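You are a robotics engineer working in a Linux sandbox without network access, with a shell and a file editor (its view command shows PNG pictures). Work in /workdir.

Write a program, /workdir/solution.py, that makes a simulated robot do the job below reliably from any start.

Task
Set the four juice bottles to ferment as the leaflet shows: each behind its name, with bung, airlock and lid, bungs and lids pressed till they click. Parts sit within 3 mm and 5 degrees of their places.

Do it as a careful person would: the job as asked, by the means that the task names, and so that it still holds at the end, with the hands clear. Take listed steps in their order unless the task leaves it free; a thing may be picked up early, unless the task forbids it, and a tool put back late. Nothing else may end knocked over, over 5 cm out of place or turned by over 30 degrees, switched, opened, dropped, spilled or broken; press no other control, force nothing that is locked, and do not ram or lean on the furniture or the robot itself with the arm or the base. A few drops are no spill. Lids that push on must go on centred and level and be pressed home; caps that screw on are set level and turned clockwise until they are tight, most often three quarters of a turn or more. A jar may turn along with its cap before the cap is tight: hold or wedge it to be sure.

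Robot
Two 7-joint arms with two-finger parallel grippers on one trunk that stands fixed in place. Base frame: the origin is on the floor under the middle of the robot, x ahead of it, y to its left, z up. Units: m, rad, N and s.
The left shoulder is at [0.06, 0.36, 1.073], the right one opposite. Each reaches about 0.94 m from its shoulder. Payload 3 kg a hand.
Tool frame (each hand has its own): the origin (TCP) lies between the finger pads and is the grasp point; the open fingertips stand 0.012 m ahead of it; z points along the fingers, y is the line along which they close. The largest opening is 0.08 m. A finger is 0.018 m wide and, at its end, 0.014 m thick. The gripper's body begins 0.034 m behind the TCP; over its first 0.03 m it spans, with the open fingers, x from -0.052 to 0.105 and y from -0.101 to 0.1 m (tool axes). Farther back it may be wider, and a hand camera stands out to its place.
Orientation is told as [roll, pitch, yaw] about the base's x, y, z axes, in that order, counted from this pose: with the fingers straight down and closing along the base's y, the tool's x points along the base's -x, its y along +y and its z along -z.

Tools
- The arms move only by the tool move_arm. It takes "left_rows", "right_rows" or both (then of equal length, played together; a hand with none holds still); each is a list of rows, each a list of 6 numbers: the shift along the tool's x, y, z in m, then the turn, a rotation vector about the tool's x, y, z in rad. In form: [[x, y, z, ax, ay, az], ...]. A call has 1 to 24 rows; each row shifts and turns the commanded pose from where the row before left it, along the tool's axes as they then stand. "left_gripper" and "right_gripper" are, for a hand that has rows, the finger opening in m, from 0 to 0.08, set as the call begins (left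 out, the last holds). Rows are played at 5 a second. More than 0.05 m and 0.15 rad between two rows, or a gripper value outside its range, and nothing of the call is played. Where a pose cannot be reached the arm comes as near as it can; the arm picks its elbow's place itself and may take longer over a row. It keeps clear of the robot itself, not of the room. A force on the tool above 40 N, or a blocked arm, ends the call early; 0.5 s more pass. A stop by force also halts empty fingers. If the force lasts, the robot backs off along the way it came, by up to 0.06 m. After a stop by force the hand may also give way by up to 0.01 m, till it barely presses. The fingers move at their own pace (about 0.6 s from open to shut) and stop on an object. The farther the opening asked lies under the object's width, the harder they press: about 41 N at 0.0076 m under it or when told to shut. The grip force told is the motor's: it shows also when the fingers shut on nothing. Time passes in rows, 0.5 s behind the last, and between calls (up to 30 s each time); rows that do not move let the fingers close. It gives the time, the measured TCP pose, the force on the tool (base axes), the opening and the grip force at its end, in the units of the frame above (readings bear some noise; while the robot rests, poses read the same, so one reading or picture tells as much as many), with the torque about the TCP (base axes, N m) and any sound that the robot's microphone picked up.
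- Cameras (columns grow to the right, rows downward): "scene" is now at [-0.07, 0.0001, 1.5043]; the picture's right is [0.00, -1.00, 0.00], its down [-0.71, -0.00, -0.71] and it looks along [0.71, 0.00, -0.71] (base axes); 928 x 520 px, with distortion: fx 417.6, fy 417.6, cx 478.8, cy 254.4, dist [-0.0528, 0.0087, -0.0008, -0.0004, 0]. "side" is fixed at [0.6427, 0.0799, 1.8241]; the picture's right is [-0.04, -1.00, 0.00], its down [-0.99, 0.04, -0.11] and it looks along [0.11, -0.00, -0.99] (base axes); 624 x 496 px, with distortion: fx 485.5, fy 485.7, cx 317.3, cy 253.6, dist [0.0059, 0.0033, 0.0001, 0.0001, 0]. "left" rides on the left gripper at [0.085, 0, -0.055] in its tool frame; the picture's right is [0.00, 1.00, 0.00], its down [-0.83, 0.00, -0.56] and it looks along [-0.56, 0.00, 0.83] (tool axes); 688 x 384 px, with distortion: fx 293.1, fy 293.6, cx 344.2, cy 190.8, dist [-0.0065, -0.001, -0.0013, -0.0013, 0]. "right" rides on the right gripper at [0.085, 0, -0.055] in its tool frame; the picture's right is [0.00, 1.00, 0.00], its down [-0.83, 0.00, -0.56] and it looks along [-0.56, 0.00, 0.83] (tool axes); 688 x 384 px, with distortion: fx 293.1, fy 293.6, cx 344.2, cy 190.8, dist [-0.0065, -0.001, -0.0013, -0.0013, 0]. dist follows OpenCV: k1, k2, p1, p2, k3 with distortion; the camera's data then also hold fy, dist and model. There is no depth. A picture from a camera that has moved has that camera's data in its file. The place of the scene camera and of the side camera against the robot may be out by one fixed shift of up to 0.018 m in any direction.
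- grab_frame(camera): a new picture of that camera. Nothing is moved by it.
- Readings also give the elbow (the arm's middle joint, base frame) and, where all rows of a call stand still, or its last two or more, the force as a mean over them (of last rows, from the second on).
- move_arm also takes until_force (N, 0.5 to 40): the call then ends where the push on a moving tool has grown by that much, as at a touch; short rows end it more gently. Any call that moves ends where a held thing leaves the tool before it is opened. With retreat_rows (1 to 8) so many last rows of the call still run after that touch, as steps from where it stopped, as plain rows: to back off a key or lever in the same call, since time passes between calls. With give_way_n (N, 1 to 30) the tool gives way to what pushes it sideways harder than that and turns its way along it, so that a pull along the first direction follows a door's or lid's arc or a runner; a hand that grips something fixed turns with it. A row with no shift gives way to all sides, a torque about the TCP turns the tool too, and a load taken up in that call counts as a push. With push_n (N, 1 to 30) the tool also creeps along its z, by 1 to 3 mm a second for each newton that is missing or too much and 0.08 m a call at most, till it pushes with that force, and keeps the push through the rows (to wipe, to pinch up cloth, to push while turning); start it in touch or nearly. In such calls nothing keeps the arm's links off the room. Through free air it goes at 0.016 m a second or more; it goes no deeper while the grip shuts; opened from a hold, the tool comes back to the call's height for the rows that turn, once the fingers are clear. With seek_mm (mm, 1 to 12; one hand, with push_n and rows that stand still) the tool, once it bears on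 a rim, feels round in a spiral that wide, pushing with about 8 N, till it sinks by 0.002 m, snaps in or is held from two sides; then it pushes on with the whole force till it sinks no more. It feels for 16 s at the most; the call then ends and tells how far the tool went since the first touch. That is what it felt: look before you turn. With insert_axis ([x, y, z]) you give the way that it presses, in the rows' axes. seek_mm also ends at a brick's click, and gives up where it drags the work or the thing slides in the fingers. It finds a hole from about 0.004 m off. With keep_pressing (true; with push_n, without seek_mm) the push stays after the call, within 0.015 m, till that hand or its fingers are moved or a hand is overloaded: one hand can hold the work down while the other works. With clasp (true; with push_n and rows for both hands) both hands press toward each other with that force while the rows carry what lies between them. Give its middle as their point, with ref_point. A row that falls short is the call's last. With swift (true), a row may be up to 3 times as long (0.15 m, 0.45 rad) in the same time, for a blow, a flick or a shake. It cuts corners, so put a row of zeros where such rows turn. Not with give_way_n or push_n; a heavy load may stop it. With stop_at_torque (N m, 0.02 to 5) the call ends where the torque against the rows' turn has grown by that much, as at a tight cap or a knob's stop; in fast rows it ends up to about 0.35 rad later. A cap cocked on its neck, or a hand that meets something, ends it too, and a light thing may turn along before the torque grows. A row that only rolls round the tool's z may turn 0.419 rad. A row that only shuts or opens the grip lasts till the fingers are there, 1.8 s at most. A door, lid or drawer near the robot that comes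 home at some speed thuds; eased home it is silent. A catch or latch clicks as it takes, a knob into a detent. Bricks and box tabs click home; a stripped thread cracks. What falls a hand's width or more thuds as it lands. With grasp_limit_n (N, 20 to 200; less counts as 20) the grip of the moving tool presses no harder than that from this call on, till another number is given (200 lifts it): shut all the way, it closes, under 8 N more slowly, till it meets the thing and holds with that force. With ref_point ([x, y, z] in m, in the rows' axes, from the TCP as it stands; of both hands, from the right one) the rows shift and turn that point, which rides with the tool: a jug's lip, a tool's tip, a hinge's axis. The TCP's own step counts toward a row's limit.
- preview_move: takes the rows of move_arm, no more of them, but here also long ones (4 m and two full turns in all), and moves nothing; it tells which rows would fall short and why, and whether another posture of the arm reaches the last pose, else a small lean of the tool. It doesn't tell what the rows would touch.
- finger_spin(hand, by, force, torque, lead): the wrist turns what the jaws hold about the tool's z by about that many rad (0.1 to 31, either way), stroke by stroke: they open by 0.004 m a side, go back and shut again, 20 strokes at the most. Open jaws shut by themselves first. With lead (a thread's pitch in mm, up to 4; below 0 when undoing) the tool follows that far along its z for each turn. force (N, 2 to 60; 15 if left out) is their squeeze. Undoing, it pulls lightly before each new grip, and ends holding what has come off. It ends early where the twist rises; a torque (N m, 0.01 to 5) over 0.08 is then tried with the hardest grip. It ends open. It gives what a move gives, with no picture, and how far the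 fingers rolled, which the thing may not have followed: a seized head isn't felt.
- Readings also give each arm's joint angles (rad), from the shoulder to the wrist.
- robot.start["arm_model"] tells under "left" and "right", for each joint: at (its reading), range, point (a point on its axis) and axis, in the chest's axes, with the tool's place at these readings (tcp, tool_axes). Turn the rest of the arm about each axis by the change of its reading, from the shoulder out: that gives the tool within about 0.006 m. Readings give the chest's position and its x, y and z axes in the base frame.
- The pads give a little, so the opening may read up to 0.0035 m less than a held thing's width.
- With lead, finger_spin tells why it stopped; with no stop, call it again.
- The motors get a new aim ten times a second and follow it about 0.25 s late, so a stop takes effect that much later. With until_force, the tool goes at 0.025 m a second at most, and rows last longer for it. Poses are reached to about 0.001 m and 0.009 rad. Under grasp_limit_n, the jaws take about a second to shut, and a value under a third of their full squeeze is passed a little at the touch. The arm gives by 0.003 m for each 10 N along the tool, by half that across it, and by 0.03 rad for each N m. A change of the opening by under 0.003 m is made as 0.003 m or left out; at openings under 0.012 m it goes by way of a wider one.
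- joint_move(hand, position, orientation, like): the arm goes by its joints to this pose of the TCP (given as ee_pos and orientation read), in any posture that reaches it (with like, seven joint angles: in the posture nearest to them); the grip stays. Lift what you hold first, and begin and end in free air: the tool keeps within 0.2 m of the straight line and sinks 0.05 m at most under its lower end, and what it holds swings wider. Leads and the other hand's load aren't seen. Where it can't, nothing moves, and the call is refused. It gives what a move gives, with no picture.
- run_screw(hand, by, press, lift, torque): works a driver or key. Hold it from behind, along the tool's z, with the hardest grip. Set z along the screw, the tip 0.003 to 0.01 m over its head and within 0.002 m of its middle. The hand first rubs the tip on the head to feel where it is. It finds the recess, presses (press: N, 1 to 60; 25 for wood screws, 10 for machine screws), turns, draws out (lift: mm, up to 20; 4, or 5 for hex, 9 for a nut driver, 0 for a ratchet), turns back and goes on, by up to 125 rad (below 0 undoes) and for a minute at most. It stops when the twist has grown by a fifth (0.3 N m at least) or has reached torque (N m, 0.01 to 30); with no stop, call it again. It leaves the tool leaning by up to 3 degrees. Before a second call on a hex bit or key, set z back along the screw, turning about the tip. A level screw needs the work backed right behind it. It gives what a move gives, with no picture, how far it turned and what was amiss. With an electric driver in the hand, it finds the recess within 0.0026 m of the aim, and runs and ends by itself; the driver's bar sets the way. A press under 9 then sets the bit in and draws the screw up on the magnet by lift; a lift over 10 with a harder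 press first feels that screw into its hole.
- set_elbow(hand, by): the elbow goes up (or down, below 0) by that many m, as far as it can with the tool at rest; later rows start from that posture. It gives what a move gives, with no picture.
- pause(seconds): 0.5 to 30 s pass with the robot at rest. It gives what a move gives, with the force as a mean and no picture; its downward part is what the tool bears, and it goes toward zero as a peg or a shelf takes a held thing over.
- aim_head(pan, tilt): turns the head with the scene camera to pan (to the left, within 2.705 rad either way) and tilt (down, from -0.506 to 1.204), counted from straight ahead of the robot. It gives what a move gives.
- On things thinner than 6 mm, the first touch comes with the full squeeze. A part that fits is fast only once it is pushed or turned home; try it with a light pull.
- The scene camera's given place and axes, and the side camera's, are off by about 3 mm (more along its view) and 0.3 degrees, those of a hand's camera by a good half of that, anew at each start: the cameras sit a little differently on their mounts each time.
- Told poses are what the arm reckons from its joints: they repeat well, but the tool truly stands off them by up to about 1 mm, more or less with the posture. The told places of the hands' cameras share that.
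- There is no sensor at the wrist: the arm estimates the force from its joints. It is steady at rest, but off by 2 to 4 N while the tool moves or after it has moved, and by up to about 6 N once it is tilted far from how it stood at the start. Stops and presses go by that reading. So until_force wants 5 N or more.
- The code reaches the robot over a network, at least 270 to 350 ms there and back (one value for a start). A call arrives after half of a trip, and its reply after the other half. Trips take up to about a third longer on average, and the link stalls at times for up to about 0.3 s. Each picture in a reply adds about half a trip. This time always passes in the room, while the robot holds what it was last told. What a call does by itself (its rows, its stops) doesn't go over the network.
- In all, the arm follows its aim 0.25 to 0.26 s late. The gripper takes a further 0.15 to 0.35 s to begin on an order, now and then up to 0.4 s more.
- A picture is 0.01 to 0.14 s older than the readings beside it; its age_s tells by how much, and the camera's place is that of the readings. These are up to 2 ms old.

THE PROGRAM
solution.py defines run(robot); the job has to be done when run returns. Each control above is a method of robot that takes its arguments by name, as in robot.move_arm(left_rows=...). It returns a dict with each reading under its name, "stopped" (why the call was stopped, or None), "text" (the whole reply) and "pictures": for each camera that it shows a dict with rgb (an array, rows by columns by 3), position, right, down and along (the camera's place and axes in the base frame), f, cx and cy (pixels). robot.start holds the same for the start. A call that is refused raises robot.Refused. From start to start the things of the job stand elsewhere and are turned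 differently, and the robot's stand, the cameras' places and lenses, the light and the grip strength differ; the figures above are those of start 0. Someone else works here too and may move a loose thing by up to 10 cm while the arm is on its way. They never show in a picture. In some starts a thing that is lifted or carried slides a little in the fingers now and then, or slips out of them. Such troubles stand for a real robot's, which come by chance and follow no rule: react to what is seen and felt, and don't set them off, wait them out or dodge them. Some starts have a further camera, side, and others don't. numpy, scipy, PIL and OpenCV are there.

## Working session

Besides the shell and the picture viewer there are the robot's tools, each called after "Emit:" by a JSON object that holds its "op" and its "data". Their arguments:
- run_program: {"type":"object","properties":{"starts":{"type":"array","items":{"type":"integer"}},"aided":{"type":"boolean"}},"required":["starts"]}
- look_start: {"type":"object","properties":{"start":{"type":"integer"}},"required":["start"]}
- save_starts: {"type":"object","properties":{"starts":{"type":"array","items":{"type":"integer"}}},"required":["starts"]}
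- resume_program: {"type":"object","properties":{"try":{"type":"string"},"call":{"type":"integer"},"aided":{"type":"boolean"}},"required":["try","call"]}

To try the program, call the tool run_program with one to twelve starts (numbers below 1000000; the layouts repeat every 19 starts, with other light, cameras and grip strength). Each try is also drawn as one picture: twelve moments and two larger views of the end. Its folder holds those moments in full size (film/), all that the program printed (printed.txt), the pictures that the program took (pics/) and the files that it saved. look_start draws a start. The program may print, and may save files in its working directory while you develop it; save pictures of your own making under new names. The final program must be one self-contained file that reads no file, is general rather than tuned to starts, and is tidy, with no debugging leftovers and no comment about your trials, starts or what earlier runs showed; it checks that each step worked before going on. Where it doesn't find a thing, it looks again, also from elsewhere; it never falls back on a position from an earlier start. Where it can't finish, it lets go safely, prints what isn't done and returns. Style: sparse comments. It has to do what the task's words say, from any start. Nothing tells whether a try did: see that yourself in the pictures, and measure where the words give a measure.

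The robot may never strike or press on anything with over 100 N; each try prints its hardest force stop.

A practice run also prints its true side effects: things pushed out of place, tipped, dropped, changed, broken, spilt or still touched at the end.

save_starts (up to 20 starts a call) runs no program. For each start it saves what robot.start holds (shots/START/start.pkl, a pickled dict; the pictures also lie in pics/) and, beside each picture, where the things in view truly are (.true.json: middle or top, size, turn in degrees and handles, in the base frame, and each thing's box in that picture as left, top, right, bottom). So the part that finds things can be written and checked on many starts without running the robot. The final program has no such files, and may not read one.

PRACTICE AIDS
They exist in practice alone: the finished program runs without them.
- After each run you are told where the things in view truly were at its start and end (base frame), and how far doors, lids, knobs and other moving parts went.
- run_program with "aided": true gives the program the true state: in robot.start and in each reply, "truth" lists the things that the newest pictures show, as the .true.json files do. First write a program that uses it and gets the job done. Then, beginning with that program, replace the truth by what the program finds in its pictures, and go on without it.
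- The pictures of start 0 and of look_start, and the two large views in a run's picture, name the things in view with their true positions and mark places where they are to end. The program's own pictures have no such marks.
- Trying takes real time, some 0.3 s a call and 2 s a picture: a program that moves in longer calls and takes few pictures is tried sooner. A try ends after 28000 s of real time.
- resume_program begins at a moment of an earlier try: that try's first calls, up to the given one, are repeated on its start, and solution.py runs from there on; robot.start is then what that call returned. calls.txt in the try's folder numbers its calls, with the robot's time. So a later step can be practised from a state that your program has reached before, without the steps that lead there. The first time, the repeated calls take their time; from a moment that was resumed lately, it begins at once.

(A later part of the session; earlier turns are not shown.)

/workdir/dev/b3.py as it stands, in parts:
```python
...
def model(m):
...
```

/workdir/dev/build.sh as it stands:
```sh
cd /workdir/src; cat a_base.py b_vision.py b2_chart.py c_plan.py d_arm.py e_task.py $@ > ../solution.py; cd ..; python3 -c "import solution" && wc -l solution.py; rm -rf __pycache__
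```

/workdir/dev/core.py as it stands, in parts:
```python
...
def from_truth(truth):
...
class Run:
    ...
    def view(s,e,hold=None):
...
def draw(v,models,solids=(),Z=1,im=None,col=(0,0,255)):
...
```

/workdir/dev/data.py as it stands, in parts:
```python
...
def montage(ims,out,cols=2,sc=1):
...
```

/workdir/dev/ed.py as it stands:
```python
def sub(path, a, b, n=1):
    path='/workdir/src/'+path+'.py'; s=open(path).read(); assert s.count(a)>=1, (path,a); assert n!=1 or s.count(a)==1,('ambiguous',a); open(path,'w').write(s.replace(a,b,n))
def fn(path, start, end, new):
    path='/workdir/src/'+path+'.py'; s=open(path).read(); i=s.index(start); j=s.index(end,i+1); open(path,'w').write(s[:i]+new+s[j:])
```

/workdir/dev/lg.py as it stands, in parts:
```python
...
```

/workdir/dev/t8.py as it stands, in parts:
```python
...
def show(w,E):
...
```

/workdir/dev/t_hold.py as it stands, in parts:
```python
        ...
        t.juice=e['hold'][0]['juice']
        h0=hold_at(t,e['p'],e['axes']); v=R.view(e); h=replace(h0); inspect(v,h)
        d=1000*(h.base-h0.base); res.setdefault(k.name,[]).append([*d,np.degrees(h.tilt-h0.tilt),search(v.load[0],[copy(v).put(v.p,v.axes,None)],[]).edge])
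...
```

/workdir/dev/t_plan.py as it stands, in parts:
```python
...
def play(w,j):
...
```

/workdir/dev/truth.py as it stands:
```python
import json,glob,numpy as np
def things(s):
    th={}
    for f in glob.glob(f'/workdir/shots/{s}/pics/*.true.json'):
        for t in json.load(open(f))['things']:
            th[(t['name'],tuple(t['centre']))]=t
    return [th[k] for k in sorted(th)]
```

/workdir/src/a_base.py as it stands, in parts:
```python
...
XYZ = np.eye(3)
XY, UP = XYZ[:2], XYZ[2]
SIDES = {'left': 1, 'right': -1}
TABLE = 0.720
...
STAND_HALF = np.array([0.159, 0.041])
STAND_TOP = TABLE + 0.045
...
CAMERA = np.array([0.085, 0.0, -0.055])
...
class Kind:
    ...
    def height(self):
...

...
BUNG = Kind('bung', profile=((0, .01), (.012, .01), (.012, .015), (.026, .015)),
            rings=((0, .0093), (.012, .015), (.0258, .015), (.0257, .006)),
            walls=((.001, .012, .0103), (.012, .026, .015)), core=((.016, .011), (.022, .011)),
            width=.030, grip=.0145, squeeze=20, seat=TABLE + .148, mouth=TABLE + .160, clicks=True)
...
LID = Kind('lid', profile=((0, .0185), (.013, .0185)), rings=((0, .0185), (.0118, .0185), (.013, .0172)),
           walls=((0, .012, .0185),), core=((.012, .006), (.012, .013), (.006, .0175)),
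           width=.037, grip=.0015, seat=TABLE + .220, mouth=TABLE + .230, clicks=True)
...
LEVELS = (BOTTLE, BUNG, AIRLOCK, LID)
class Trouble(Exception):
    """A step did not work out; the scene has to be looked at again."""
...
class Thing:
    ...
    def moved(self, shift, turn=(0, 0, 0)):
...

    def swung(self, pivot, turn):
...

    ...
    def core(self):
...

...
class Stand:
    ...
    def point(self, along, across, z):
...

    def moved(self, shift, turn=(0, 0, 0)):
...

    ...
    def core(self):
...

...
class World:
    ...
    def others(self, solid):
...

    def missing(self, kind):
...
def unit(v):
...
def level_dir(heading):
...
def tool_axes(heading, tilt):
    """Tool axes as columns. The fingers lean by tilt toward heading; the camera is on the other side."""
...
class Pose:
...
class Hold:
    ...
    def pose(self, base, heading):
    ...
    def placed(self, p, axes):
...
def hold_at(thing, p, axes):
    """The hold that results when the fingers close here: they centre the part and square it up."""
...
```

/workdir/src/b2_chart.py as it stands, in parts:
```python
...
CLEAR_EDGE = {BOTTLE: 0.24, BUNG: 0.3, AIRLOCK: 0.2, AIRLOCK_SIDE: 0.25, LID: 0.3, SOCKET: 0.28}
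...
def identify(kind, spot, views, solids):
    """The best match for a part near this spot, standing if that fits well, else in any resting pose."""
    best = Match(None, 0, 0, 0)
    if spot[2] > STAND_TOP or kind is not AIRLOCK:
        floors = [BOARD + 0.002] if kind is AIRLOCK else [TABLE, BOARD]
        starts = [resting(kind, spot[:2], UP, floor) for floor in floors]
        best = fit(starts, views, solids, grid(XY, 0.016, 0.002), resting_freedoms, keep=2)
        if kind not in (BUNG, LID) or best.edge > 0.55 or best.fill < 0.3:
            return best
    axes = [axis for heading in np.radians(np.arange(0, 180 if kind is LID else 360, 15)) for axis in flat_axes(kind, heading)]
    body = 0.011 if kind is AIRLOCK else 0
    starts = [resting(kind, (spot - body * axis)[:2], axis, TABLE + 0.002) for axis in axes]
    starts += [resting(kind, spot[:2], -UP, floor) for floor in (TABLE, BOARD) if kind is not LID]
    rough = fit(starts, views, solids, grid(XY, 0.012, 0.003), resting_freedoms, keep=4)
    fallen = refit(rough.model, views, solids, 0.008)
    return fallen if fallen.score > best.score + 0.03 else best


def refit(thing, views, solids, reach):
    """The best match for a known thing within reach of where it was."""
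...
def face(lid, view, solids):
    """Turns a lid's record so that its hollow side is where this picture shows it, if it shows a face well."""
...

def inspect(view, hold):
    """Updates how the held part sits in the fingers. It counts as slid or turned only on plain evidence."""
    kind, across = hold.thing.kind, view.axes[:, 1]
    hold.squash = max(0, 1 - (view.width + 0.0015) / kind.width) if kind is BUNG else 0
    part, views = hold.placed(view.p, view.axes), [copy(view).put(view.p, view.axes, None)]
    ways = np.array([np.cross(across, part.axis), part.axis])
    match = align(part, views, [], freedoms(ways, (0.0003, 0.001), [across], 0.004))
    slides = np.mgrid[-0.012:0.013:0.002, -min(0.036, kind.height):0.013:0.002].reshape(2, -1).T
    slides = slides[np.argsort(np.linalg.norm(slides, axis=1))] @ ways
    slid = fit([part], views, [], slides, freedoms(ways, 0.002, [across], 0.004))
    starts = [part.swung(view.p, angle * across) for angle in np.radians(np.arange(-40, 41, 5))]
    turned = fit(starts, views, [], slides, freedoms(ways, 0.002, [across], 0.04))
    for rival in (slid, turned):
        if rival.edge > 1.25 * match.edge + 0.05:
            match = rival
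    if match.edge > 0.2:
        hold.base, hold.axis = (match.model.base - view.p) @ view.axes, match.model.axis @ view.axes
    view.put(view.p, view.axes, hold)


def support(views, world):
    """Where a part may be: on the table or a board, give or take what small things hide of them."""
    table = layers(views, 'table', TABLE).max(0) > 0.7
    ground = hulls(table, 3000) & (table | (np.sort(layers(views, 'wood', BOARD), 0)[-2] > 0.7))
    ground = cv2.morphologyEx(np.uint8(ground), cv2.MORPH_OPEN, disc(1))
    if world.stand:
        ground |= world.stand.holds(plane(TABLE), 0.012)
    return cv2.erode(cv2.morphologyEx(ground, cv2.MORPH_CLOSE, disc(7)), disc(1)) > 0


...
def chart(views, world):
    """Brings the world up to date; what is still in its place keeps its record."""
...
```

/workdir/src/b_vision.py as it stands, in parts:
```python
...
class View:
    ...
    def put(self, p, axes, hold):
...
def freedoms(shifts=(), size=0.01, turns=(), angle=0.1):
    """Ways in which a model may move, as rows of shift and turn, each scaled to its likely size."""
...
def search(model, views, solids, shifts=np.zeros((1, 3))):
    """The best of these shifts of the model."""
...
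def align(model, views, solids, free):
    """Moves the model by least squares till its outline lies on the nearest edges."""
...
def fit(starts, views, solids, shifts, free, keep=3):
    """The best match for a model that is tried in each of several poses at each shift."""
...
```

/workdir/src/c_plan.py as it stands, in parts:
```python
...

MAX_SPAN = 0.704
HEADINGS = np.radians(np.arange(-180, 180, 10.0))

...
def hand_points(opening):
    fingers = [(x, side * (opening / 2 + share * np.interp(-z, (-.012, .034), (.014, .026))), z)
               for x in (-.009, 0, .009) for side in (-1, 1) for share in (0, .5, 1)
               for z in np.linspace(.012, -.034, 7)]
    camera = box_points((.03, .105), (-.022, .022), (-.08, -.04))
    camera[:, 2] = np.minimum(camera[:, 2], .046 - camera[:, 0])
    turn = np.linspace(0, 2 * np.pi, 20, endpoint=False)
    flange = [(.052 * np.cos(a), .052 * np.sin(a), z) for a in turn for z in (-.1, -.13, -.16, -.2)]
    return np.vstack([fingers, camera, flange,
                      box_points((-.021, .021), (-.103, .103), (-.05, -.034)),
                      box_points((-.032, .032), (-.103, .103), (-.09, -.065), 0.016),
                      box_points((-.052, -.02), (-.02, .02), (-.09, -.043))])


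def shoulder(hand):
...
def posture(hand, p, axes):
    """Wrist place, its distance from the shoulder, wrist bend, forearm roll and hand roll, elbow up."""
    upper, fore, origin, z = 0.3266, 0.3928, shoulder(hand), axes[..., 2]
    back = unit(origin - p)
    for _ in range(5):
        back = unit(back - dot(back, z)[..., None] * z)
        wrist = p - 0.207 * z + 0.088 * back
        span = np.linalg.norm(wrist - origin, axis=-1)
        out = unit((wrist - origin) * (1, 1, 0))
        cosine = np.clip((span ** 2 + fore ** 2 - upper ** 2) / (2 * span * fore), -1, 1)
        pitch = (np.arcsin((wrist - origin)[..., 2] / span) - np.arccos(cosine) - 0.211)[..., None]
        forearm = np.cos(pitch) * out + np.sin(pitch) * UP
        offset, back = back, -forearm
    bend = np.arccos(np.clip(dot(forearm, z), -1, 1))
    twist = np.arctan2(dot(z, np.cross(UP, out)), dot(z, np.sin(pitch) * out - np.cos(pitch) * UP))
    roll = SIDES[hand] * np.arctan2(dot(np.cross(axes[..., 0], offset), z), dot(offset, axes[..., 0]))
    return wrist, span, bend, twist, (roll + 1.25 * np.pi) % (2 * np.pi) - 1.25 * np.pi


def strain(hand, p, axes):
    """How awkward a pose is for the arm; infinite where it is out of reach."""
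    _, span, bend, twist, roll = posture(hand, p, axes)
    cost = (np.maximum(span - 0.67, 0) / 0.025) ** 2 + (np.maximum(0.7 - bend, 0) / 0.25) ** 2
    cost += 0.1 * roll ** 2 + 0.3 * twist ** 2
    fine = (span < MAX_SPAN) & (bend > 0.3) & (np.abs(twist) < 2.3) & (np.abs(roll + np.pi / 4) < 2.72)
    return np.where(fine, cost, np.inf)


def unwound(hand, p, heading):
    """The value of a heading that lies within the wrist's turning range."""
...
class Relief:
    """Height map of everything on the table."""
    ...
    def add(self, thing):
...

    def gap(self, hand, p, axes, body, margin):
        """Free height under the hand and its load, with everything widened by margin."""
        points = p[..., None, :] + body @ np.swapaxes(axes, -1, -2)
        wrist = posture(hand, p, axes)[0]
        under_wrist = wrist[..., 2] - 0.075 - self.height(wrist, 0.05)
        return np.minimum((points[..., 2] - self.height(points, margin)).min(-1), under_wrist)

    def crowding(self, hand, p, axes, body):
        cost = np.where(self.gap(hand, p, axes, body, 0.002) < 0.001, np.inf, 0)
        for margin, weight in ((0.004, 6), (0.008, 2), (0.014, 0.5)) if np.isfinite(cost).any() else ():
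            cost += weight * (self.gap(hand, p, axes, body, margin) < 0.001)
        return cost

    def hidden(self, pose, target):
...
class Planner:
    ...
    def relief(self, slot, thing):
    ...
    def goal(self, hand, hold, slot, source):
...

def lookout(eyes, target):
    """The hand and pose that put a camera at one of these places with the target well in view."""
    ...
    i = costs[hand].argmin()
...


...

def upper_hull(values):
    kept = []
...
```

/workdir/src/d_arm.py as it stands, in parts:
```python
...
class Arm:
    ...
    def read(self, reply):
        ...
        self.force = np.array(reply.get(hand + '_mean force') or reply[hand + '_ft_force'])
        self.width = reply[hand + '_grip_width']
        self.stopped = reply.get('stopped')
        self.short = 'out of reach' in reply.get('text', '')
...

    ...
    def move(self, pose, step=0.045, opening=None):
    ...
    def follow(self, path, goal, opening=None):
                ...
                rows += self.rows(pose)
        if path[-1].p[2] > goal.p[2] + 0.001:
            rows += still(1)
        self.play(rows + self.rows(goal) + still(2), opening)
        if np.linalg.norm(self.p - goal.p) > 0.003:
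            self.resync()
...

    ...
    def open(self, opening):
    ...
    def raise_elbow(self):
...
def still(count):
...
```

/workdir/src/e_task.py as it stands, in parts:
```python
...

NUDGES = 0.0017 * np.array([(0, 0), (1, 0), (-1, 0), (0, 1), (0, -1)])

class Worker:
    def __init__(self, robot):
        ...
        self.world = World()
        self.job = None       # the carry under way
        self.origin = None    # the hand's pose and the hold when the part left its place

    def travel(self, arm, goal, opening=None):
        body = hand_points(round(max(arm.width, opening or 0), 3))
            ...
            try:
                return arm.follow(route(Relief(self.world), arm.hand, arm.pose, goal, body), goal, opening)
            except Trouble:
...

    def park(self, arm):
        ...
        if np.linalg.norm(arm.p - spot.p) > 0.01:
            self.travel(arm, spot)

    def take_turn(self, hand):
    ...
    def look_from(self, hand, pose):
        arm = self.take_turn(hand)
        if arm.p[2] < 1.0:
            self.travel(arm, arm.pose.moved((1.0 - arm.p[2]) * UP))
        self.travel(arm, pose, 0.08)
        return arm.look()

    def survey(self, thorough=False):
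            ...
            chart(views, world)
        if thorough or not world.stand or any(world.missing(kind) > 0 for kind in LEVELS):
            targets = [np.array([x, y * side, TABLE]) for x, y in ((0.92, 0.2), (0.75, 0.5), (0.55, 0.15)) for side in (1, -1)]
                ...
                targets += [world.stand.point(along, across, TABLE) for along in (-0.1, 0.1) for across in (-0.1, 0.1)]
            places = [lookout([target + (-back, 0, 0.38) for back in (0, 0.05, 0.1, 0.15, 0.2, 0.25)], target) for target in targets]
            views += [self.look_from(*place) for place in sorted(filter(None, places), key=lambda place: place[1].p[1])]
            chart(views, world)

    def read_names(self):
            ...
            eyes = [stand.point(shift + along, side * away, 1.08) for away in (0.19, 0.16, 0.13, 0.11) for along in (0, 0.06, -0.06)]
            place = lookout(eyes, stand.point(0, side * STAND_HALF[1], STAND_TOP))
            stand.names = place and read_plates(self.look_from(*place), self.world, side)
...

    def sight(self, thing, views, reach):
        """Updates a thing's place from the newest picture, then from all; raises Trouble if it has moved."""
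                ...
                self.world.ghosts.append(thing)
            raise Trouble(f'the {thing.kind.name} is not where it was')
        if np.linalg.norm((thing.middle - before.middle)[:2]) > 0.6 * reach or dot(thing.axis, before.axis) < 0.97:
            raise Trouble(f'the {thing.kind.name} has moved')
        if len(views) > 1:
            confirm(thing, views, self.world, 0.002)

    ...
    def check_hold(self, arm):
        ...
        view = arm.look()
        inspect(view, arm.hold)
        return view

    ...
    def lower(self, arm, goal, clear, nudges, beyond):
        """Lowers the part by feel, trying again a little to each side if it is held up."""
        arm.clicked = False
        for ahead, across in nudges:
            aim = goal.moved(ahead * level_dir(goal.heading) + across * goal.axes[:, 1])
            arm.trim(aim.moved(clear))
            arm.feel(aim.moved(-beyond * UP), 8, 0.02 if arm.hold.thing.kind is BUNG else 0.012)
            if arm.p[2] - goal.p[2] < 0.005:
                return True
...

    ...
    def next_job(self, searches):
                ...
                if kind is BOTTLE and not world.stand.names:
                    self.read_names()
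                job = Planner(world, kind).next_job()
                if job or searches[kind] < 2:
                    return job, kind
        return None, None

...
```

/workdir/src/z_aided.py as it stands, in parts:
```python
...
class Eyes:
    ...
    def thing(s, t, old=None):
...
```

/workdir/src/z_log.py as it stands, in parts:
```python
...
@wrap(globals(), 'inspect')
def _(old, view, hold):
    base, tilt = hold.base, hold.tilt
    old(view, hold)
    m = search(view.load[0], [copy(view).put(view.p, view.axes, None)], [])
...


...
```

```bash
cd /workdir; python3 dev/lg.py 010_start100 278 284 | cut -c1-160; cat > dev/t_hold2.py <<'E'
exec(open('/workdir/dev/core.py').read())
ims=[]
R=Run('010_start100')
for e in R.G:
    if e['n'] in (278,280,282,287):
        k=BUNG; T,_=from_truth(e['reply']['truth'])
        t=min((t for t in T if t.kind is k),key=lambda t:np.linalg.norm(t.middle-e['p']))
        h0=hold_at(t,e['p'],e['axes']); v=R.view(e); h0.squash=max(0,1-(v.width+.0015)/.03)
        P=h0.placed(v.p,v.axes); print(e['n'],h0.base*1000,e['hold'][1]*1000,search(P,[v],[]).edge,align(P,[v],[],freedoms(XYZ,.001)).edge)
        Z=5; im=draw(v,[P],Z=Z); ims.append(im[210*Z:354*Z,285*Z:405*Z])
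montage(ims,'/tmp/m.png',4,.65)
E
python3 dev/t_hold2.py
```

```text
278 564.6 {'right_rows': 3} [0.7645, -0.1225, 0.9096] F [0.86, 0.26, -0.88] w 0.0289 22.5  
279 569.8 {'right_rows': 21} [0.7813, -0.1287, 0.942] F [1.52, 0.92, -0.65] w 0.0289 22.3  
280    pic check_hold 
281 575.4 {'right_rows': 20} [0.7736, -0.0768, 0.942] F [-0.18, -0.75, -0.48] w 0.0289 22.7  
282    pic check_hold 
283 577.7 {'right_rows': 4} [0.7676, -0.1085, 0.9098] F [-0.41, -0.31, -0.73] w 0.0289 21.9  
284    pic check_hold 
280 [ 6.96  0.   25.05] [ 5.22 -0.   22.37] 0.005262672142089041 0.12783104307729257
282 [ 0.77  0.   26.99] [ 8.46 -0.   21.8 ] 0.247170581890312 0.2502765777997972
```

View /tmp/m.png

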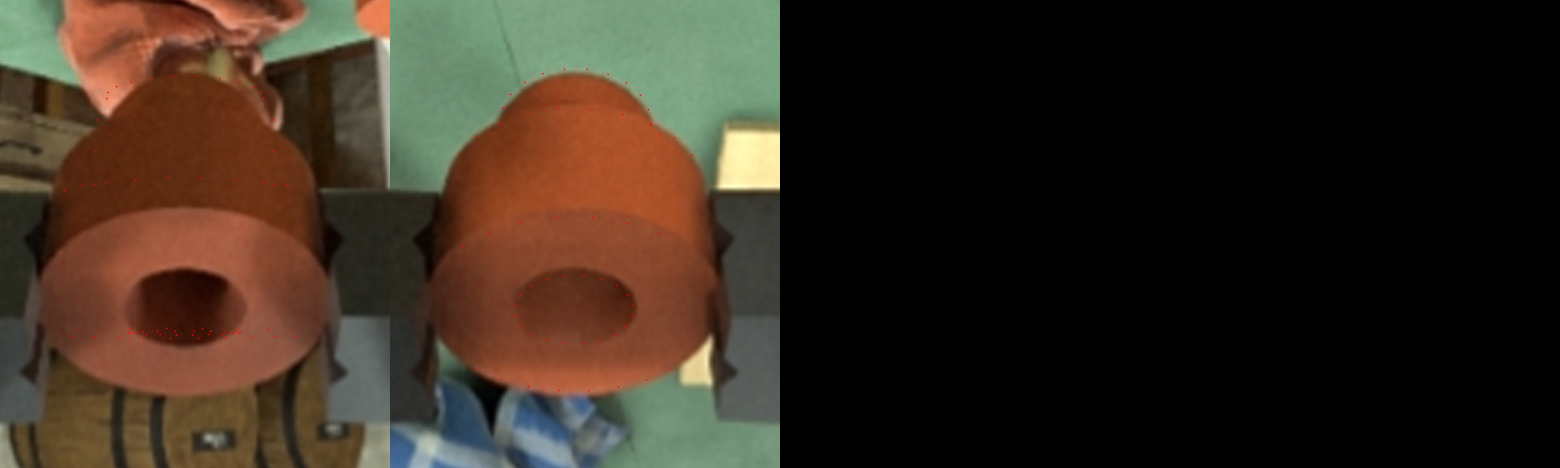

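```bash
cd /workdir; cat > /tmp/e3.py <<'E'
exec(open('/workdir/dev/ed.py').read())
fn('b2_chart','def inspect(','def support(','''def inspect(view, hold, first):
    """Updates how the held part sits in the fingers. It counts as slid or turned only on plain evidence."""
    kind, across = hold.thing.kind, view.axes[:, 1]
    hold.squash = max(0, 1 - (view.width + 0.0015) / kind.width) if kind is BUNG else 0
    part, views = hold.placed(view.p, view.axes), [copy(view).put(view.p, view.axes, None)]
    ways = np.array([np.cross(across, part.axis), part.axis])
    known = [part, replace(first, squash=hold.squash).placed(view.p, view.axes)]
    match = fit(known, views, [], np.zeros((1, 3)), freedoms(ways, (0.0003, 0.001), [across], 0.004))
    slides = np.mgrid[-0.012:0.013:0.002, -min(0.036, kind.height):0.013:0.002].reshape(2, -1).T
    slides = slides[np.argsort(np.linalg.norm(slides, axis=1))] @ ways
    slid = fit([part], views, [], slides, freedoms(ways, 0.002, [across], 0.004))
    starts = [part.swung(view.p, angle * across) for angle in np.radians(np.arange(-40, 41, 5))]
    turned = fit(starts, views, [], slides, freedoms(ways, 0.002, [across], 0.04))
    for rival, margin in ((slid, 0.05), (turned, 0.13)):
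        if rival.edge > max(1.25 * match.edge + 0.05, CLEAR_EDGE[part.looks] + margin):
            match = rival
    if match.edge > 0.2:
        hold.base, hold.axis = (match.model.base - view.p) @ view.axes, match.model.axis @ view.axes
    view.put(view.p, view.axes, hold)


''')
sub('e_task',"inspect(view, arm.hold)","inspect(view, arm.hold, self.origin[1])")
sub('z_log',"def _(old, view, hold):\n    base, tilt = hold.base, hold.tilt\n    old(view, hold)","def _(old, view, hold, first):\n    base, tilt = hold.base, hold.tilt\n    old(view, hold, first)")
# planner
sub('c_plan',"MAX_SPAN = 0.704\n","UPPER_ARM, FOREARM, MAX_SPAN = 0.3266, 0.3928, 0.704\nARM_RADIUS = 0.056\n")
sub('c_plan',"for z in (-.1, -.13, -.16, -.2)]","for z in (-.1, -.13, -.16, -.2, -.245, -.29)]")
sub('c_plan',"    upper, fore, origin, z = 0.3266, 0.3928, shoulder(hand), axes[..., 2]\n","    origin, z = shoulder(hand), axes[..., 2]\n")
sub('c_plan',"(span ** 2 + fore ** 2 - upper ** 2) / (2 * span * fore)","(span ** 2 + FOREARM ** 2 - UPPER_ARM ** 2) / (2 * span * FOREARM)")
sub('c_plan',"def strain(",'''def elbow_at(hand, wrist, swing=0.0):
    """The elbow's place when it is swung by this angle from its highest."""
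    way, span = unit(wrist - shoulder(hand)), np.linalg.norm(wrist - shoulder(hand), axis=-1, keepdims=True)
    along = np.minimum((span ** 2 + UPPER_ARM ** 2 - FOREARM ** 2) / (2 * span), UPPER_ARM)
    side = unit(np.cross(UP, way))
    off = np.cos(swing) * np.cross(way, side) + np.sin(swing) * side
    return shoulder(hand) + along * way + np.sqrt(UPPER_ARM ** 2 - along ** 2) * off


def arm_points(hand, p, axes, swing):
    """Centres of balls that enclose the wrist and the forearm while the elbow swings up to this far."""
    wrist, points = posture(hand, p, axes)[0], []
    for angle in (-swing, 0, swing):
        back = unit(elbow_at(hand, wrist, angle) - wrist)
        side = unit(np.cross(axes[..., 2], back))
        points += [wrist + length * back + off * side
                   for length, half in ((0, .045), (.08, .035), (.16, .015), (.24, .015)) for off in (-half, half)]
    return np.stack(points, -2)


def strain(''')
fn('c_plan',"    def gap(self","    def crowding(",'''    def gap(self, hand, p, axes, body, margin, swing=0.7):
        """Free height under the arm, the hand and its load, with everything widened by margin."""
        points, balls = p[..., None, :] + body @ np.swapaxes(axes, -1, -2), arm_points(hand, p, axes, swing)
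        under_arm = (balls[..., 2] - self.height(balls, ARM_RADIUS)).min(-1) - ARM_RADIUS - margin / 2
        return np.minimum((points[..., 2] - self.height(points, margin)).min(-1), under_arm)

''')
fn('c_plan',"def lookout(","def upper_hull(",'''def lookout(relief, eyes, target):
    """The hand and pose that put a camera at one of these places with the target well in view."""
    heading, tilt, index = (a.ravel() for a in np.meshgrid(HEADINGS, np.radians([10, 0, -10, -20, -30]), range(len(eyes))))
    axes, eye = tool_axes(heading, tilt), np.asarray(eyes)[index]
    p, way = eye - axes @ CAMERA, np.einsum('ni,nij->nj', unit(target - eye), axes)
    cost = 25 * ((np.arctan2(-way[:, 0], way[:, 2]) - 0.5) ** 2 + 0.5 * way[:, 1] ** 2) + 0.3 * index
    cost += 20 * relief.hidden(Pose(p, heading, tilt), target)
    choices = [(total, hand, i) for hand in SIDES for i, total in enumerate(cost + strain(hand, p, axes)) if total < np.inf]
    for _, hand, i in sorted(choices):
        if relief.gap(hand, p[i], axes[i], hand_points(0.08), 0.016) > 0.016:
            return hand, Pose(p[i], heading[i], tilt[i])
    return None


def route(relief, hand, start, goal, body, least=TABLE):
    """Waypoints from start to goal: straight up, across as low as is safe, straight down."""
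    turn = unwound(hand, start.p, start.heading), unwound(hand, goal.p, goal.heading)
    steps = max(np.linalg.norm(goal.p - start.p) / 0.012, abs(turn[1] - turn[0]) / 0.07, abs(goal.tilt - start.tilt) / 0.07)
    share = np.linspace(0, 1, int(steps) + 3)
    heading, tilt = turn[0] + share * (turn[1] - turn[0]), start.tilt + share * (goal.tilt - start.tilt)
    axes = tool_axes(heading, tilt)
    p = start.p + share[:, None] * (goal.p - start.p)
    for _ in range(6):
        floor = np.maximum(p[:, 2] - relief.gap(hand, p, axes, body, 0.016, swing=1.6) + 0.016, least)
        floor[[0, -1]] = np.maximum(floor[[0, -1]], (start.p[2], goal.p[2]))
        p[:, 2] = upper_hull(floor)
        excess = np.maximum(posture(hand, p, axes)[1] - MAX_SPAN, 0)
        if excess[1:-1].max() < 0.001:
            break
        p[1:-1] += unit((shoulder(hand) - p) * (1, 1, 0))[1:-1] * (1.2 * excess[1:-1, None])
    for i, end in ((0, start), (-1, goal)):
        while p[i, 2] > end.p[2] and posture(hand, p[i], axes[i])[1] > MAX_SPAN + 0.005:
            p[i, 2] = max(p[i, 2] - 0.01, end.p[2])
    return [Pose(*values) for values in zip(p, heading, tilt)]


''')
# arm
sub('d_arm',"        self.width = reply[hand + '_grip_width']\n","        self.width, self.elbow = reply[hand + '_grip_width'], np.array(reply[hand + '_elbow'])\n")
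fn('d_arm',"        if path[-1].p[2] > goal.p[2] + 0.001:","        if np.linalg.norm(self.p - goal.p) > 0.003:","""        self.play(rows + still(2), opening)
        wrist = posture(self.hand, self.p, self.axes)[0]
        if self.elbow[2] < min(elbow_at(self.hand, wrist, 0.6)[2] - 0.01, 1.25):
            self.raise_elbow()
        if np.linalg.norm(self.aim_p - goal.p) > 1e-6:
            self.move(goal)
""")
# task
sub('e_task',"    def travel(self, arm, goal, opening=None):","    def travel(self, arm, goal, opening=None, least=TABLE):")
sub('e_task',"arm.pose, goal, body), goal, opening)","arm.pose, goal, body, least), goal, opening)")
sub('e_task',"            self.travel(arm, spot)\n","            self.travel(arm, spot, least=HIGH)\n")
sub('e_task',"""        if arm.p[2] < 1.0:
            self.travel(arm, arm.pose.moved((1.0 - arm.p[2]) * UP))
        self.travel(arm, pose, 0.08)
""","        self.travel(arm, pose, 0.08, HIGH)\n")
sub('e_task',"NUDGES = ","HIGH = 1.0   # the fingers pass over everything at this height, wherever it stands\nNUDGES = ")
sub('e_task',"""        if thorough or not world.stand or any(world.missing(kind) > 0 for kind in LEVELS):""","""        if thorough or not world.stand or sum(map(world.missing, LEVELS)) > self.lost:""")
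sub('e_task',"""            places = [lookout([target + (-back, 0, 0.38) for back in (0, 0.05, 0.1, 0.15, 0.2, 0.25)], target) for target in targets]
            views += [self.look_from(*place) for place in sorted(filter(None, places), key=lambda place: place[1].p[1])]
            chart(views, world)
""","""            relief, offsets = Relief(world), np.array([(-back, 0, 0.38) for back in np.arange(0, 0.26, 0.05)])
            places = filter(None, (lookout(relief, target + offsets, target) for target in targets))
            views += [self.look_from(*place) for place in sorted(places, key=lambda place: place[1].p[1])]
            chart(views, world)
        self.lost = sum(map(world.missing, LEVELS))
""")
sub('e_task',"        self.job = None       # the carry under way\n","        self.lost = 0         # how many parts the last survey did not find\n        self.job = None       # the carry under way\n")
sub('e_task',"place = lookout(eyes, stand.point(0, side * STAND_HALF[1], STAND_TOP))","place = lookout(Relief(self.world), eyes, stand.point(0, side * (STAND_HALF[1] + 0.008), STAND_TOP))")
sub('e_task',"    def sight(self, thing, views, reach):",'''    def face_lids(self):
        """Looks at a face of each lid that stands on its edge, to tell which side is hollow."""
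        for lid in [t for t in self.world.things if t.kind is LID and t.lying and not t.faced]:
            eyes = [lid.middle + away * level_dir(lid.heading + turn) + high * UP
                    for away, high in ((0.15, 0.14), (0.19, 0.2)) for turn in np.radians([0, 180, 30, -30, 150, -150])]
            place = lookout(Relief(self.world, [lid]), eyes, lid.middle)
            if place:
                self.sight(lid, [self.look_from(*place)], 0.012)
            lid.faced = True

    def sight(self, thing, views, reach):''')
sub('e_task',"""            raise Trouble(f'the {thing.kind.name} is not where it was')
""","""            raise Trouble(f'the {thing.kind.name} is not where it was')
        if thing.kind is LID and thing.slot is None and len(views) == 1:
            face(thing, views[0], self.world.others(thing))
""")
sub('e_task',"                    self.read_names()\n","                    self.read_names()\n                if kind is LID:\n                    self.face_lids()\n")
sub('e_task',"""        arm.clicked = False
        for ahead, across in nudges:""","""        arm.clicked, kind = False, arm.hold.thing.kind
        for ahead, across in nudges:""")
sub('e_task',"0.02 if arm.hold.thing.kind is BUNG else 0.012)\n            if arm.p[2] - goal.p[2] < 0.005:","0.02 if kind is BUNG else 0.012)\n            if arm.p[2] - goal.p[2] < min((kind.mouth - kind.seat) / 2, 0.011):")
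E
python3 /tmp/e3.py; sed -i 's/inspect(v,h)/inspect(v,h,replace(h))/g' dev/t_hold.py; sh dev/build.sh z_log.py; cat dev/t_plan.py; cat dev/t8.py
```

```text
1957 solution.py
exec(open('/workdir/dev/core.py').read())
from truth import things
def world_of(s):
    w=World(); T=things(s)
    for t in T:
        c=np.array(t['centre']); n=t['name']
        if 'stand' in n: w.stand=Stand(c[:2],np.radians(t['yaw']),JUICES); continue
        k=kind_of(n); a=UP.copy()
        if t['tilt']>45:
            a=level_dir(np.radians(t['yaw']+90))
            if (s in (0,1,8,16,18) and a[1]>0) or (s==13 and a[0]>0) or (s==12 and a[1]<0): a=-a
        w.things.append(Thing(k,c-a*k.height/2,a,n.split()[0] if k is BOTTLE else None))
        if k is AIRLOCK and t['tilt']<45: w.things.append(Thing(SOCKET,np.r_[c[:2],BOARD]))
    L=sorted([t for t in w.things if t.kind is LID],key=lambda t:t.base[0])
    if len(L)==3: w.things.append(Thing(LID,L[2].base+(L[2].base-L[0].base)/2))
    w.clutter=np.full(MAP_SHAPE,TABLE,np.float32); w.bare=np.zeros(MAP_SHAPE,np.float32); w.bare[100:340,80:720]=1
    for ks,m in (((BOTTLE,),.04),((BUNG,LID,SOCKET),.02)):
        P=np.vstack([t.base[:2]+d for t in w.things if t.kind in ks for d in m*np.array([(1,1),(1,-1),(-1,1),(-1,-1)])])
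        h=cv2.convexHull(cells(P)[:,::-1].astype(np.int32)); cv2.fillConvexPoly(w.clutter,h,BOARD); cv2.fillConvexPoly(w.bare,h,0)
    w.clutter[335:]=1.0
    return w
def play(w,j):
    t=j.thing
    if j.slot is None:
        r=hold_at(t,j.grip.pose.p,j.grip.pose.axes).placed(j.goal.p,j.goal.axes); t.base,t.axis=r.base,r.axis
    else:
        t.base=w.seat(j.slot,t.kind); t.axis=UP.copy(); t.slot=j.slot; t.home=j.final; t.passing=not j.final
def tell(j):
    return '%s%s%s c%.1f t%.0f>%.0f h%.0f>%.0f'%(j.hand[0],'T' if j.slot is None else j.slot,('' if j.final else '*')+('' if j.thing.upright else 'LY' if j.thing.lying else 'INV'),j.cost,np.degrees(j.grip.pose.tilt),np.degrees(j.goal.tilt),np.degrees(j.grip.pose.heading),np.degrees(j.goal.heading))
if __name__=='__main__':
  for s in map(int,sys.argv[1:]):
    w=world_of(s); t0=time.time(); o=[]
    for k in LEVELS:
        out=[]
        for _ in range(9):
            j=Planner(w,k).next_job()
            if not j: break
            if j.cost>5 or not j.thing.upright: out.append(tell(j))
            play(w,j)
        o.append(k.name+' '+' | '.join(out)+('' if sum(t.home for t in w.things if t.kind is k)==4 else ' INCOMPLETE'))
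    print(s,'%.0fs'%(time.time()-t0),*o,sep=';  ')
exec(open('/workdir/dev/core.py').read())
def show(w,E):
    T=[];st=None
    for e in E:
        a,b=from_truth(e['reply']['truth']); T+=a; st=st or b
    print('   stand',w.stand and (1000*(w.stand.centre-st.centre),round((np.degrees(w.stand.yaw-st.yaw)+90)%180-90,2)))
    for k in LEVELS+(SOCKET,):
        o=[]
        for t in w.things:
            if t.kind is k:
                tr=min([x for x in T if x.kind is k],key=lambda x:np.linalg.norm(x.middle-t.middle),default=t); d=1000*(t.middle-tr.middle)
                o.append(('' if t.slot is None else 's%d'%t.slot)+(str(d.round(1)) if np.linalg.norm(d)<20 and tr is not t else 'at'+str((1000*t.base).round()))+('' if t.upright else ' axis'+str(t.axis))+(' WRONG' if t.juice!=tr.juice else ''))
        print('  ',k.name,*o)
ims=[]
for run in RUNS:
    r=Run(run); S=[e for e in r.G if e['tag']=='survey']
    for i in range(0,min(len(S),18 if '31' in run else 12),6):
        E=S[i:i+6]; V=[r.view(e) for e in E]; w=World(); t0=time.time(); chart(V,w); print(run,E[0]['n'],'t %.1f'%(time.time()-t0)); show(w,E)
        t0=time.time(); n=len(w.things); old=set(w.things); chart(V,w); print('   again: t %.1f'%(time.time()-t0),n,len(w.things),[t.kind.name for t in old-set(w.things) if t.kind is not SOCKET])
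        pickle.dump(w,open(f'/workdir/dev/w_{run}_{i}.pkl','wb'))
        top=Relief(w).top; im=cv2.applyColorMap((np.clip((top-TABLE)/.28,0,1)**.4*255).astype('u1'),cv2.COLORMAP_INFERNO); im[(w.bare>0)&(top<=np.float32(TABLE))]=(60,120,60); ims.append(lab(im,run))
montage(ims,'/workdir/dev/a.png',3,.7)
```

```bash
cd /workdir; (python3 dev/t_plan.py 0 1 2 3 4 5 6 7 8 9 > /tmp/p1.txt 2>&1 &) ; python3 dev/t_plan.py 10 11 12 13 14 15 16 17 18 > /tmp/p2.txt 2>&1; sleep 15; cat /tmp/p1.txt /tmp/p2.txt | cut -c1-260
```

```text
0;  12s;  bottle ;  bung ;  airlock r1LY c0.9 t-50>40 h-83>-10 | r3* c9.0 t0>-0 h10>30;  lid l0 c5.5 t30>30 h-10>-60
1;  10s;  bottle ;  bung ;  airlock r2LY c1.1 t-35>55 h-51>100;  lid 
2;  10s;  bottle ;  bung ;  airlock ;  lid 
3;  11s;  bottle ;  bung ;  airlock ;  lid 
4;  10s;  bottle ;  bung ;  airlock ;  lid 
5;  10s;  bottle ;  bung ;  airlock ;  lid 
6;  14s;  bottle ;  bung ;  airlock r3* c9.3 t0>-0 h0>20;  lid l0 c6.6 t30>30 h-40>-50
7;  10s;  bottle ;  bung ;  airlock ;  lid 
8;  12s;  bottle ;  bung ;  airlock r2LY c0.8 t-50>40 h-68>-10 | r0* c10.7 t0>-0 h0>40;  lid 
9;  10s;  bottle ;  bung ;  airlock ;  lid 
10;  10s;  bottle ;  bung ;  airlock ;  lid 
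11;  13s;  bottle ;  bung r1 c5.1 t-30>-30 h120>-160;  airlock r3* c10.1 t10>10 h-40>40;  lid 
12;  12s;  bottle ;  bung ;  airlock r2LY c10.2 t-35>55 h91>110 | r3* c10.6 t0>-0 h0>30;  lid 
13;  9s;  bottle ;  bung ;  airlock r3LY c2.9 t-50>40 h141>80;  lid 
14;  10s;  bottle ;  bung r0 c5.1 t-30>-30 h-90>-170;  airlock ;  lid 
15;  10s;  bottle ;  bung ;  airlock ;  lid 
16;  10s;  bottle ;  bung ;  airlock r2LY c1.4 t-50>40 h-113>80 | l3 c5.7 t30>30 h-30>-60;  lid 
17;  13s;  bottle ;  bung ;  airlock r3* c8.5 t0>-0 h10>30;  lid 
18;  10s;  bottle ;  bung ;  airlock r1LY c1.9 t-50>40 h-117>80;  lid 
```

```bash
cd /workdir; cat > dev/t9.py <<'E'
exec(open('/workdir/dev/t8.py').read().split("ims=[]")[0])
for run in sys.argv[1:]:
    run,_,lim=run.partition(':'); r=Run(run); idx=[i for i,e in enumerate(r.G) if e.get('charts')]
    sets=[]; cur=[]
    for e in r.G:
        if e['tag']=='look_from': cur.append(e)
        else: cur=[]
        if e.get('charts') and len(cur)>=6: sets.append(cur[-6:] if len(cur)<16 else cur[-16:-10])
    seen=set()
    for E in sets:
        if E[0]['n'] in seen or (lim and not any(a<=E[0]['n']<=b for a,b in [map(int,x.split('-')) for x in lim.split(',')])): continue
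        seen.add(E[0]['n']); V=[r.view(e) for e in E]; w=World(); t0=time.time(); chart(V,w); print(run,E[0]['n'],'t %.1f'%(time.time()-t0)); show(w,E)
E
python3 dev/t9.py 010_start100:0-10,895-900,1035-1045,1300-1320,1340-1350 010_start103:0-10 010_start115:0-10,810-830 010_start114:0-10 | cut -c1-250
```

```text
010_start100 3 t 7.9
   stand (array([0.22, 0.98]), np.float64(-0.01))
   bottle [-0.1  0.9 -0. ] [ 0.5  0.5 -0. ] [ 0.1  0.9 -0. ] [ 0.5  0.8 -0. ]
   bung [0.4 0.9 0. ] [0.9 1.  0. ] [0.3 0.7 0. ] [0.5 1.1 0. ]
   airlock [0.8 0.8 0. ] [0.7 0.7 0. ] [0.5 1.  0. ] [0.4 0.8 0. ]
   lid [ 0.4  0.9 -0.5] [ 0.4  0.9 -0.5] [ 0.6  0.9 -0.5] at[ 808. -334.  728.]
   socket at[ 808. -396.  728.] at[ 745. -396.  728.] at[ 619. -396.  728.] at[ 681. -396.  728.]
010_start100 899 t 8.8
   stand (array([0.23, 0.93]), np.float64(-0.08))
   bottle s2[ 0.5  1.1 -0. ] s3[ 0.3  1.3 -0. ] s0[ 0.5  0.7 -0. ] s1[ 1.   1.4 -0. ]
   bung s0[-0.7  0.1 -0. ] s1[ 0.8  1.2 -0. ] s2[ 0.4  0.6 -0. ] s3[ 0.1  1.  -0. ]
   airlock s0[ 0.9  0.3 -0. ] s1[ 0.4  0.5 -0. ] s2[ 0.8  0.5 -0. ] s3[-0.1  0.1 -0. ]
   lid [ 1.3  0.6 -0.5] [ 1.3  0.7 -0.5] [ 1.4  0.6 -0.5] at[ 808. -335.  728.]
   socket at[ 682. -396.  728.] at[ 619. -396.  728.] at[ 809. -397.  728.] at[ 746. -397.  728.]
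010_start100 1038 t 9.2
   stand (array([0.61, 0.51]), np.float64(-0.11))
   bottle s2[ 0.6  0.6 -0. ] s3[ 0.5  0.8 -0. ] s1[ 1.2  0.8 -0. ] s0[ 1.   0.3 -0. ]
   bung s0[-0.2 -0.1 -0. ] s1[ 0.8  0.8 -0. ] s2[ 0.5  0.2 -0. ] s3[ 0.2  0.6 -0. ]
   airlock s0[ 1.4  0.  -0. ] s1[ 0.5  0.1 -0. ] s2[ 0.6 -0.1 -0. ] s3[-0.1 -0.4 -0. ]
   lid [1.  1.7 0.5] axis[0.01 1.   0.  ] at[ 808. -335.  728.] [1.4 1.5 0.5] axis[0.01 1.   0.  ] [1.4 2.2 0.5] axis[-0.01  1.    0.  ]
   socket at[ 619. -396.  728.] at[ 682. -397.  728.] at[ 808. -397.  728.] at[ 745. -397.  728.]
010_start100 1301 t 10.0
   stand (array([0.84, 0.9 ]), np.float64(-0.09))
   bottle s3[ 0.7  1.  -0. ] s2[ 1.4  1.1 -0. ] s0[ 1.9  0.6 -0. ] s1[ 1.8  0.5 -0. ]
   bung s0[ 0.6 -0.1 -0. ] s1[ 0.8 -0.2 -0. ] s2[ 1.1  0.6 -0. ] s3[ 0.3  0.5 -0. ]
   airlock s0[ 0.9  0.2 -0. ] s1[ 1.1  0.2 -0. ] s2[ 1.1  0.6 -0. ] s3[ 0.3  0.4 -0. ]
   lid [1.5 1.2 0.5] axis[-0.  1.  0.] [1.6 0.9 0.5] axis[0.01 1.   0.  ] at[ 599. -541.  720.] [1.7 1.5 0.5] axis[-0.01  1.    0.  ]
   socket at[ 619. -397.  728.] at[ 683. -397.  728.] at[ 746. -398.  728.]
010_start100 1346 t 10.1
   stand (array([0.55, 1.07]), np.float64(-0.12))
   bottle s2[ 0.8  1.3 -0. ] s3[ 0.1  0.9 -0. ] s0[ 1.   1.2 -0. ] s1[ 1.   0.7 -0. ]
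   bung s0[ 0.2  1.  -0. ] s1[ 0.   0.5 -0. ] s2[ 0.2  0.9 -0. ] s3[-0.2  0.8 -0. ]
   airlock s0[-0.  1. -0.] s1[ 0.2  0.8 -0. ] s2[ 0.4  1.  -0. ] s3[-0.   0.7 -0. ]
   lid [1.2 2.1 0.5] axis[-0.02  1.    0.  ] [1.6 1.5 0.5] axis[-0.03  1.    0.  ] at[ 599. -540.  720.] [0.8 2.7 0.5] axis[-0.02  1.    0.  ]
   socket at[ 619. -396.  728.] at[ 682. -396.  728.] at[ 745. -396.  728.] at[ 808. -396.  728.]
010_start103 3 t 33.0
   stand (array([-1.62,  0.01]), np.float64(-0.31))
   bottle [ 1.  -0.1 -0. ] [ 1.6  0.2 -0. ] [ 1.1  0.1 -0. ] [ 1.1  0.1 -0. ]
   bung [-0.9  0.5  0. ] [-0.5 -0.1  0. ] [0.9 0.7 0. ] [0.7 0.1 0. ]
   airlock [-0.4  0.5  0. ] [ 0.1  0.2 -0. ] axis[ 0.42 -0.91  0.  ] [-1.2  1.   0. ] [-0.5  0.4  0. ]
   lid [-1.3 -0.2 -0.5] [-1.2  0.6 -0.5] [-1.3  0.  -0.5] at[ 783. -260.  728.]
   socket at[ 598. -332.  728.] at[ 786. -321.  728.] at[ 724. -325.  728.] at[ 660. -328.  728.]
010_start115 3 t 10.6
   stand (array([-0.74, -1.43]), np.float64(-0.33))
   bottle [-0.3 -0.4 -0. ] [-0.2 -0.1 -0. ] [ 0.3 -0.9 -0. ] [ 0.3 -0.1 -0. ]
   bung [-0.2  0.1  0. ] [-0.8  0.4  0. ] [0.1 0.7 0. ] [0.5 0.8 0. ]
   airlock [-0.3  1.1 -0. ] axis[ 0.62 -0.78  0.  ] [-0.2 -0.2  0. ] [0.5 0.5 0. ] [-0.4 -0.   0. ]
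   lid [ 0.4  0.8 -0.5] [ 0.4 -0.  -0.5] [ 0.3  0.4 -0.5] at[ 806. -285.  728.]
   socket at[ 806. -347.  728.] at[ 618. -346.  728.] at[ 744. -347.  728.]
010_start115 815 t 13.7
   stand (array([-0.45, -0.94]), np.float64(0.74))
   bottle s2[-0.1  0.5 -0. ] s3[-0.4 -0.  -0. ] s1[ 0.3 -0.  -0. ] s0[-0.4 -0.  -0. ]
   bung s0[-0.3 -0.7 -0. ] s1[ 0.5  0.4 -0. ] s2[-0.2  0.2 -0. ] s3[ 0.1  0.1 -0. ]
   airlock [ 0.   1.3 -0. ] axis[ 0.73 -0.68  0.  ] [-1.2  0.3  0. ] [-0.3  1.5  0. ] [-0.6  0.9  0. ]
   lid [ 0.   1.8 -0.5] [-0.   1.3 -0.5] at[ 807. -285.  728.] [-0.2  0.7 -0.5]
   socket at[ 806. -347.  728.] at[ 618. -346.  728.] at[ 743. -346.  728.]
010_start114 3 t 24.8
   stand (array([-0.01, -1.83]), np.float64(-0.28))
   bottle [-0.3  0.4 -0. ] [ 0.4  0.4 -0. ] [ 1.3  0.6 -0. ] [ 0.5  0.1 -0. ]
   bung [ 1.8 -2.1  0. ] [ 0.7 -1.7  0. ] [ 0.6 -1.3  0. ] [ 1.5 -1.1  0. ]
   airlock [ 0.2 -0.7 -0. ] axis[ 0.17 -0.99  0.  ] [ 0.7 -1.3  0. ] [-0.6 -0.8  0. ] [ 1.6 -1.2  0. ]
   lid [ 0.2 -1.5 -0.5] [ 0.9 -1.3 -0.5] [ 0.7 -1.8 -0.5] at[ 850. -207.  728.]
   socket at[ 793. -274.  728.] at[ 666. -287.  728.] at[ 857. -267.  728.] at[ 729. -281.  728.]
```

```bash
cd /workdir; cat > /tmp/e4.py <<'E'
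exec(open('/workdir/dev/ed.py').read())
sub('b2_chart',"    fallen = refit(rough.model, views, solids, 0.008)\n","    fallen = refit(rough.model, views, solids, 0.008) if rough.edge > 0.15 and rough.fill > 0.25 else rough\n")
E
python3 /tmp/e4.py; python3 dev/t9.py 010_start103:0-10 010_start114:0-10 | grep -E "start|airlock" | cut -c1-250; sh dev/build.sh z_log.py
```

```text
010_start103 3 t 26.4
   airlock [-0.4  0.5  0. ] [ 0.1  0.2 -0. ] axis[ 0.42 -0.91  0.  ] [-1.2  1.   0. ] [-0.5  0.4  0. ]
010_start114 3 t 19.5
   airlock [ 0.2 -0.7 -0. ] axis[ 0.17 -0.99  0.  ] [ 0.7 -1.3  0. ] [-0.6 -0.8  0. ] [ 1.6 -1.2  0. ]
1957 solution.py
```

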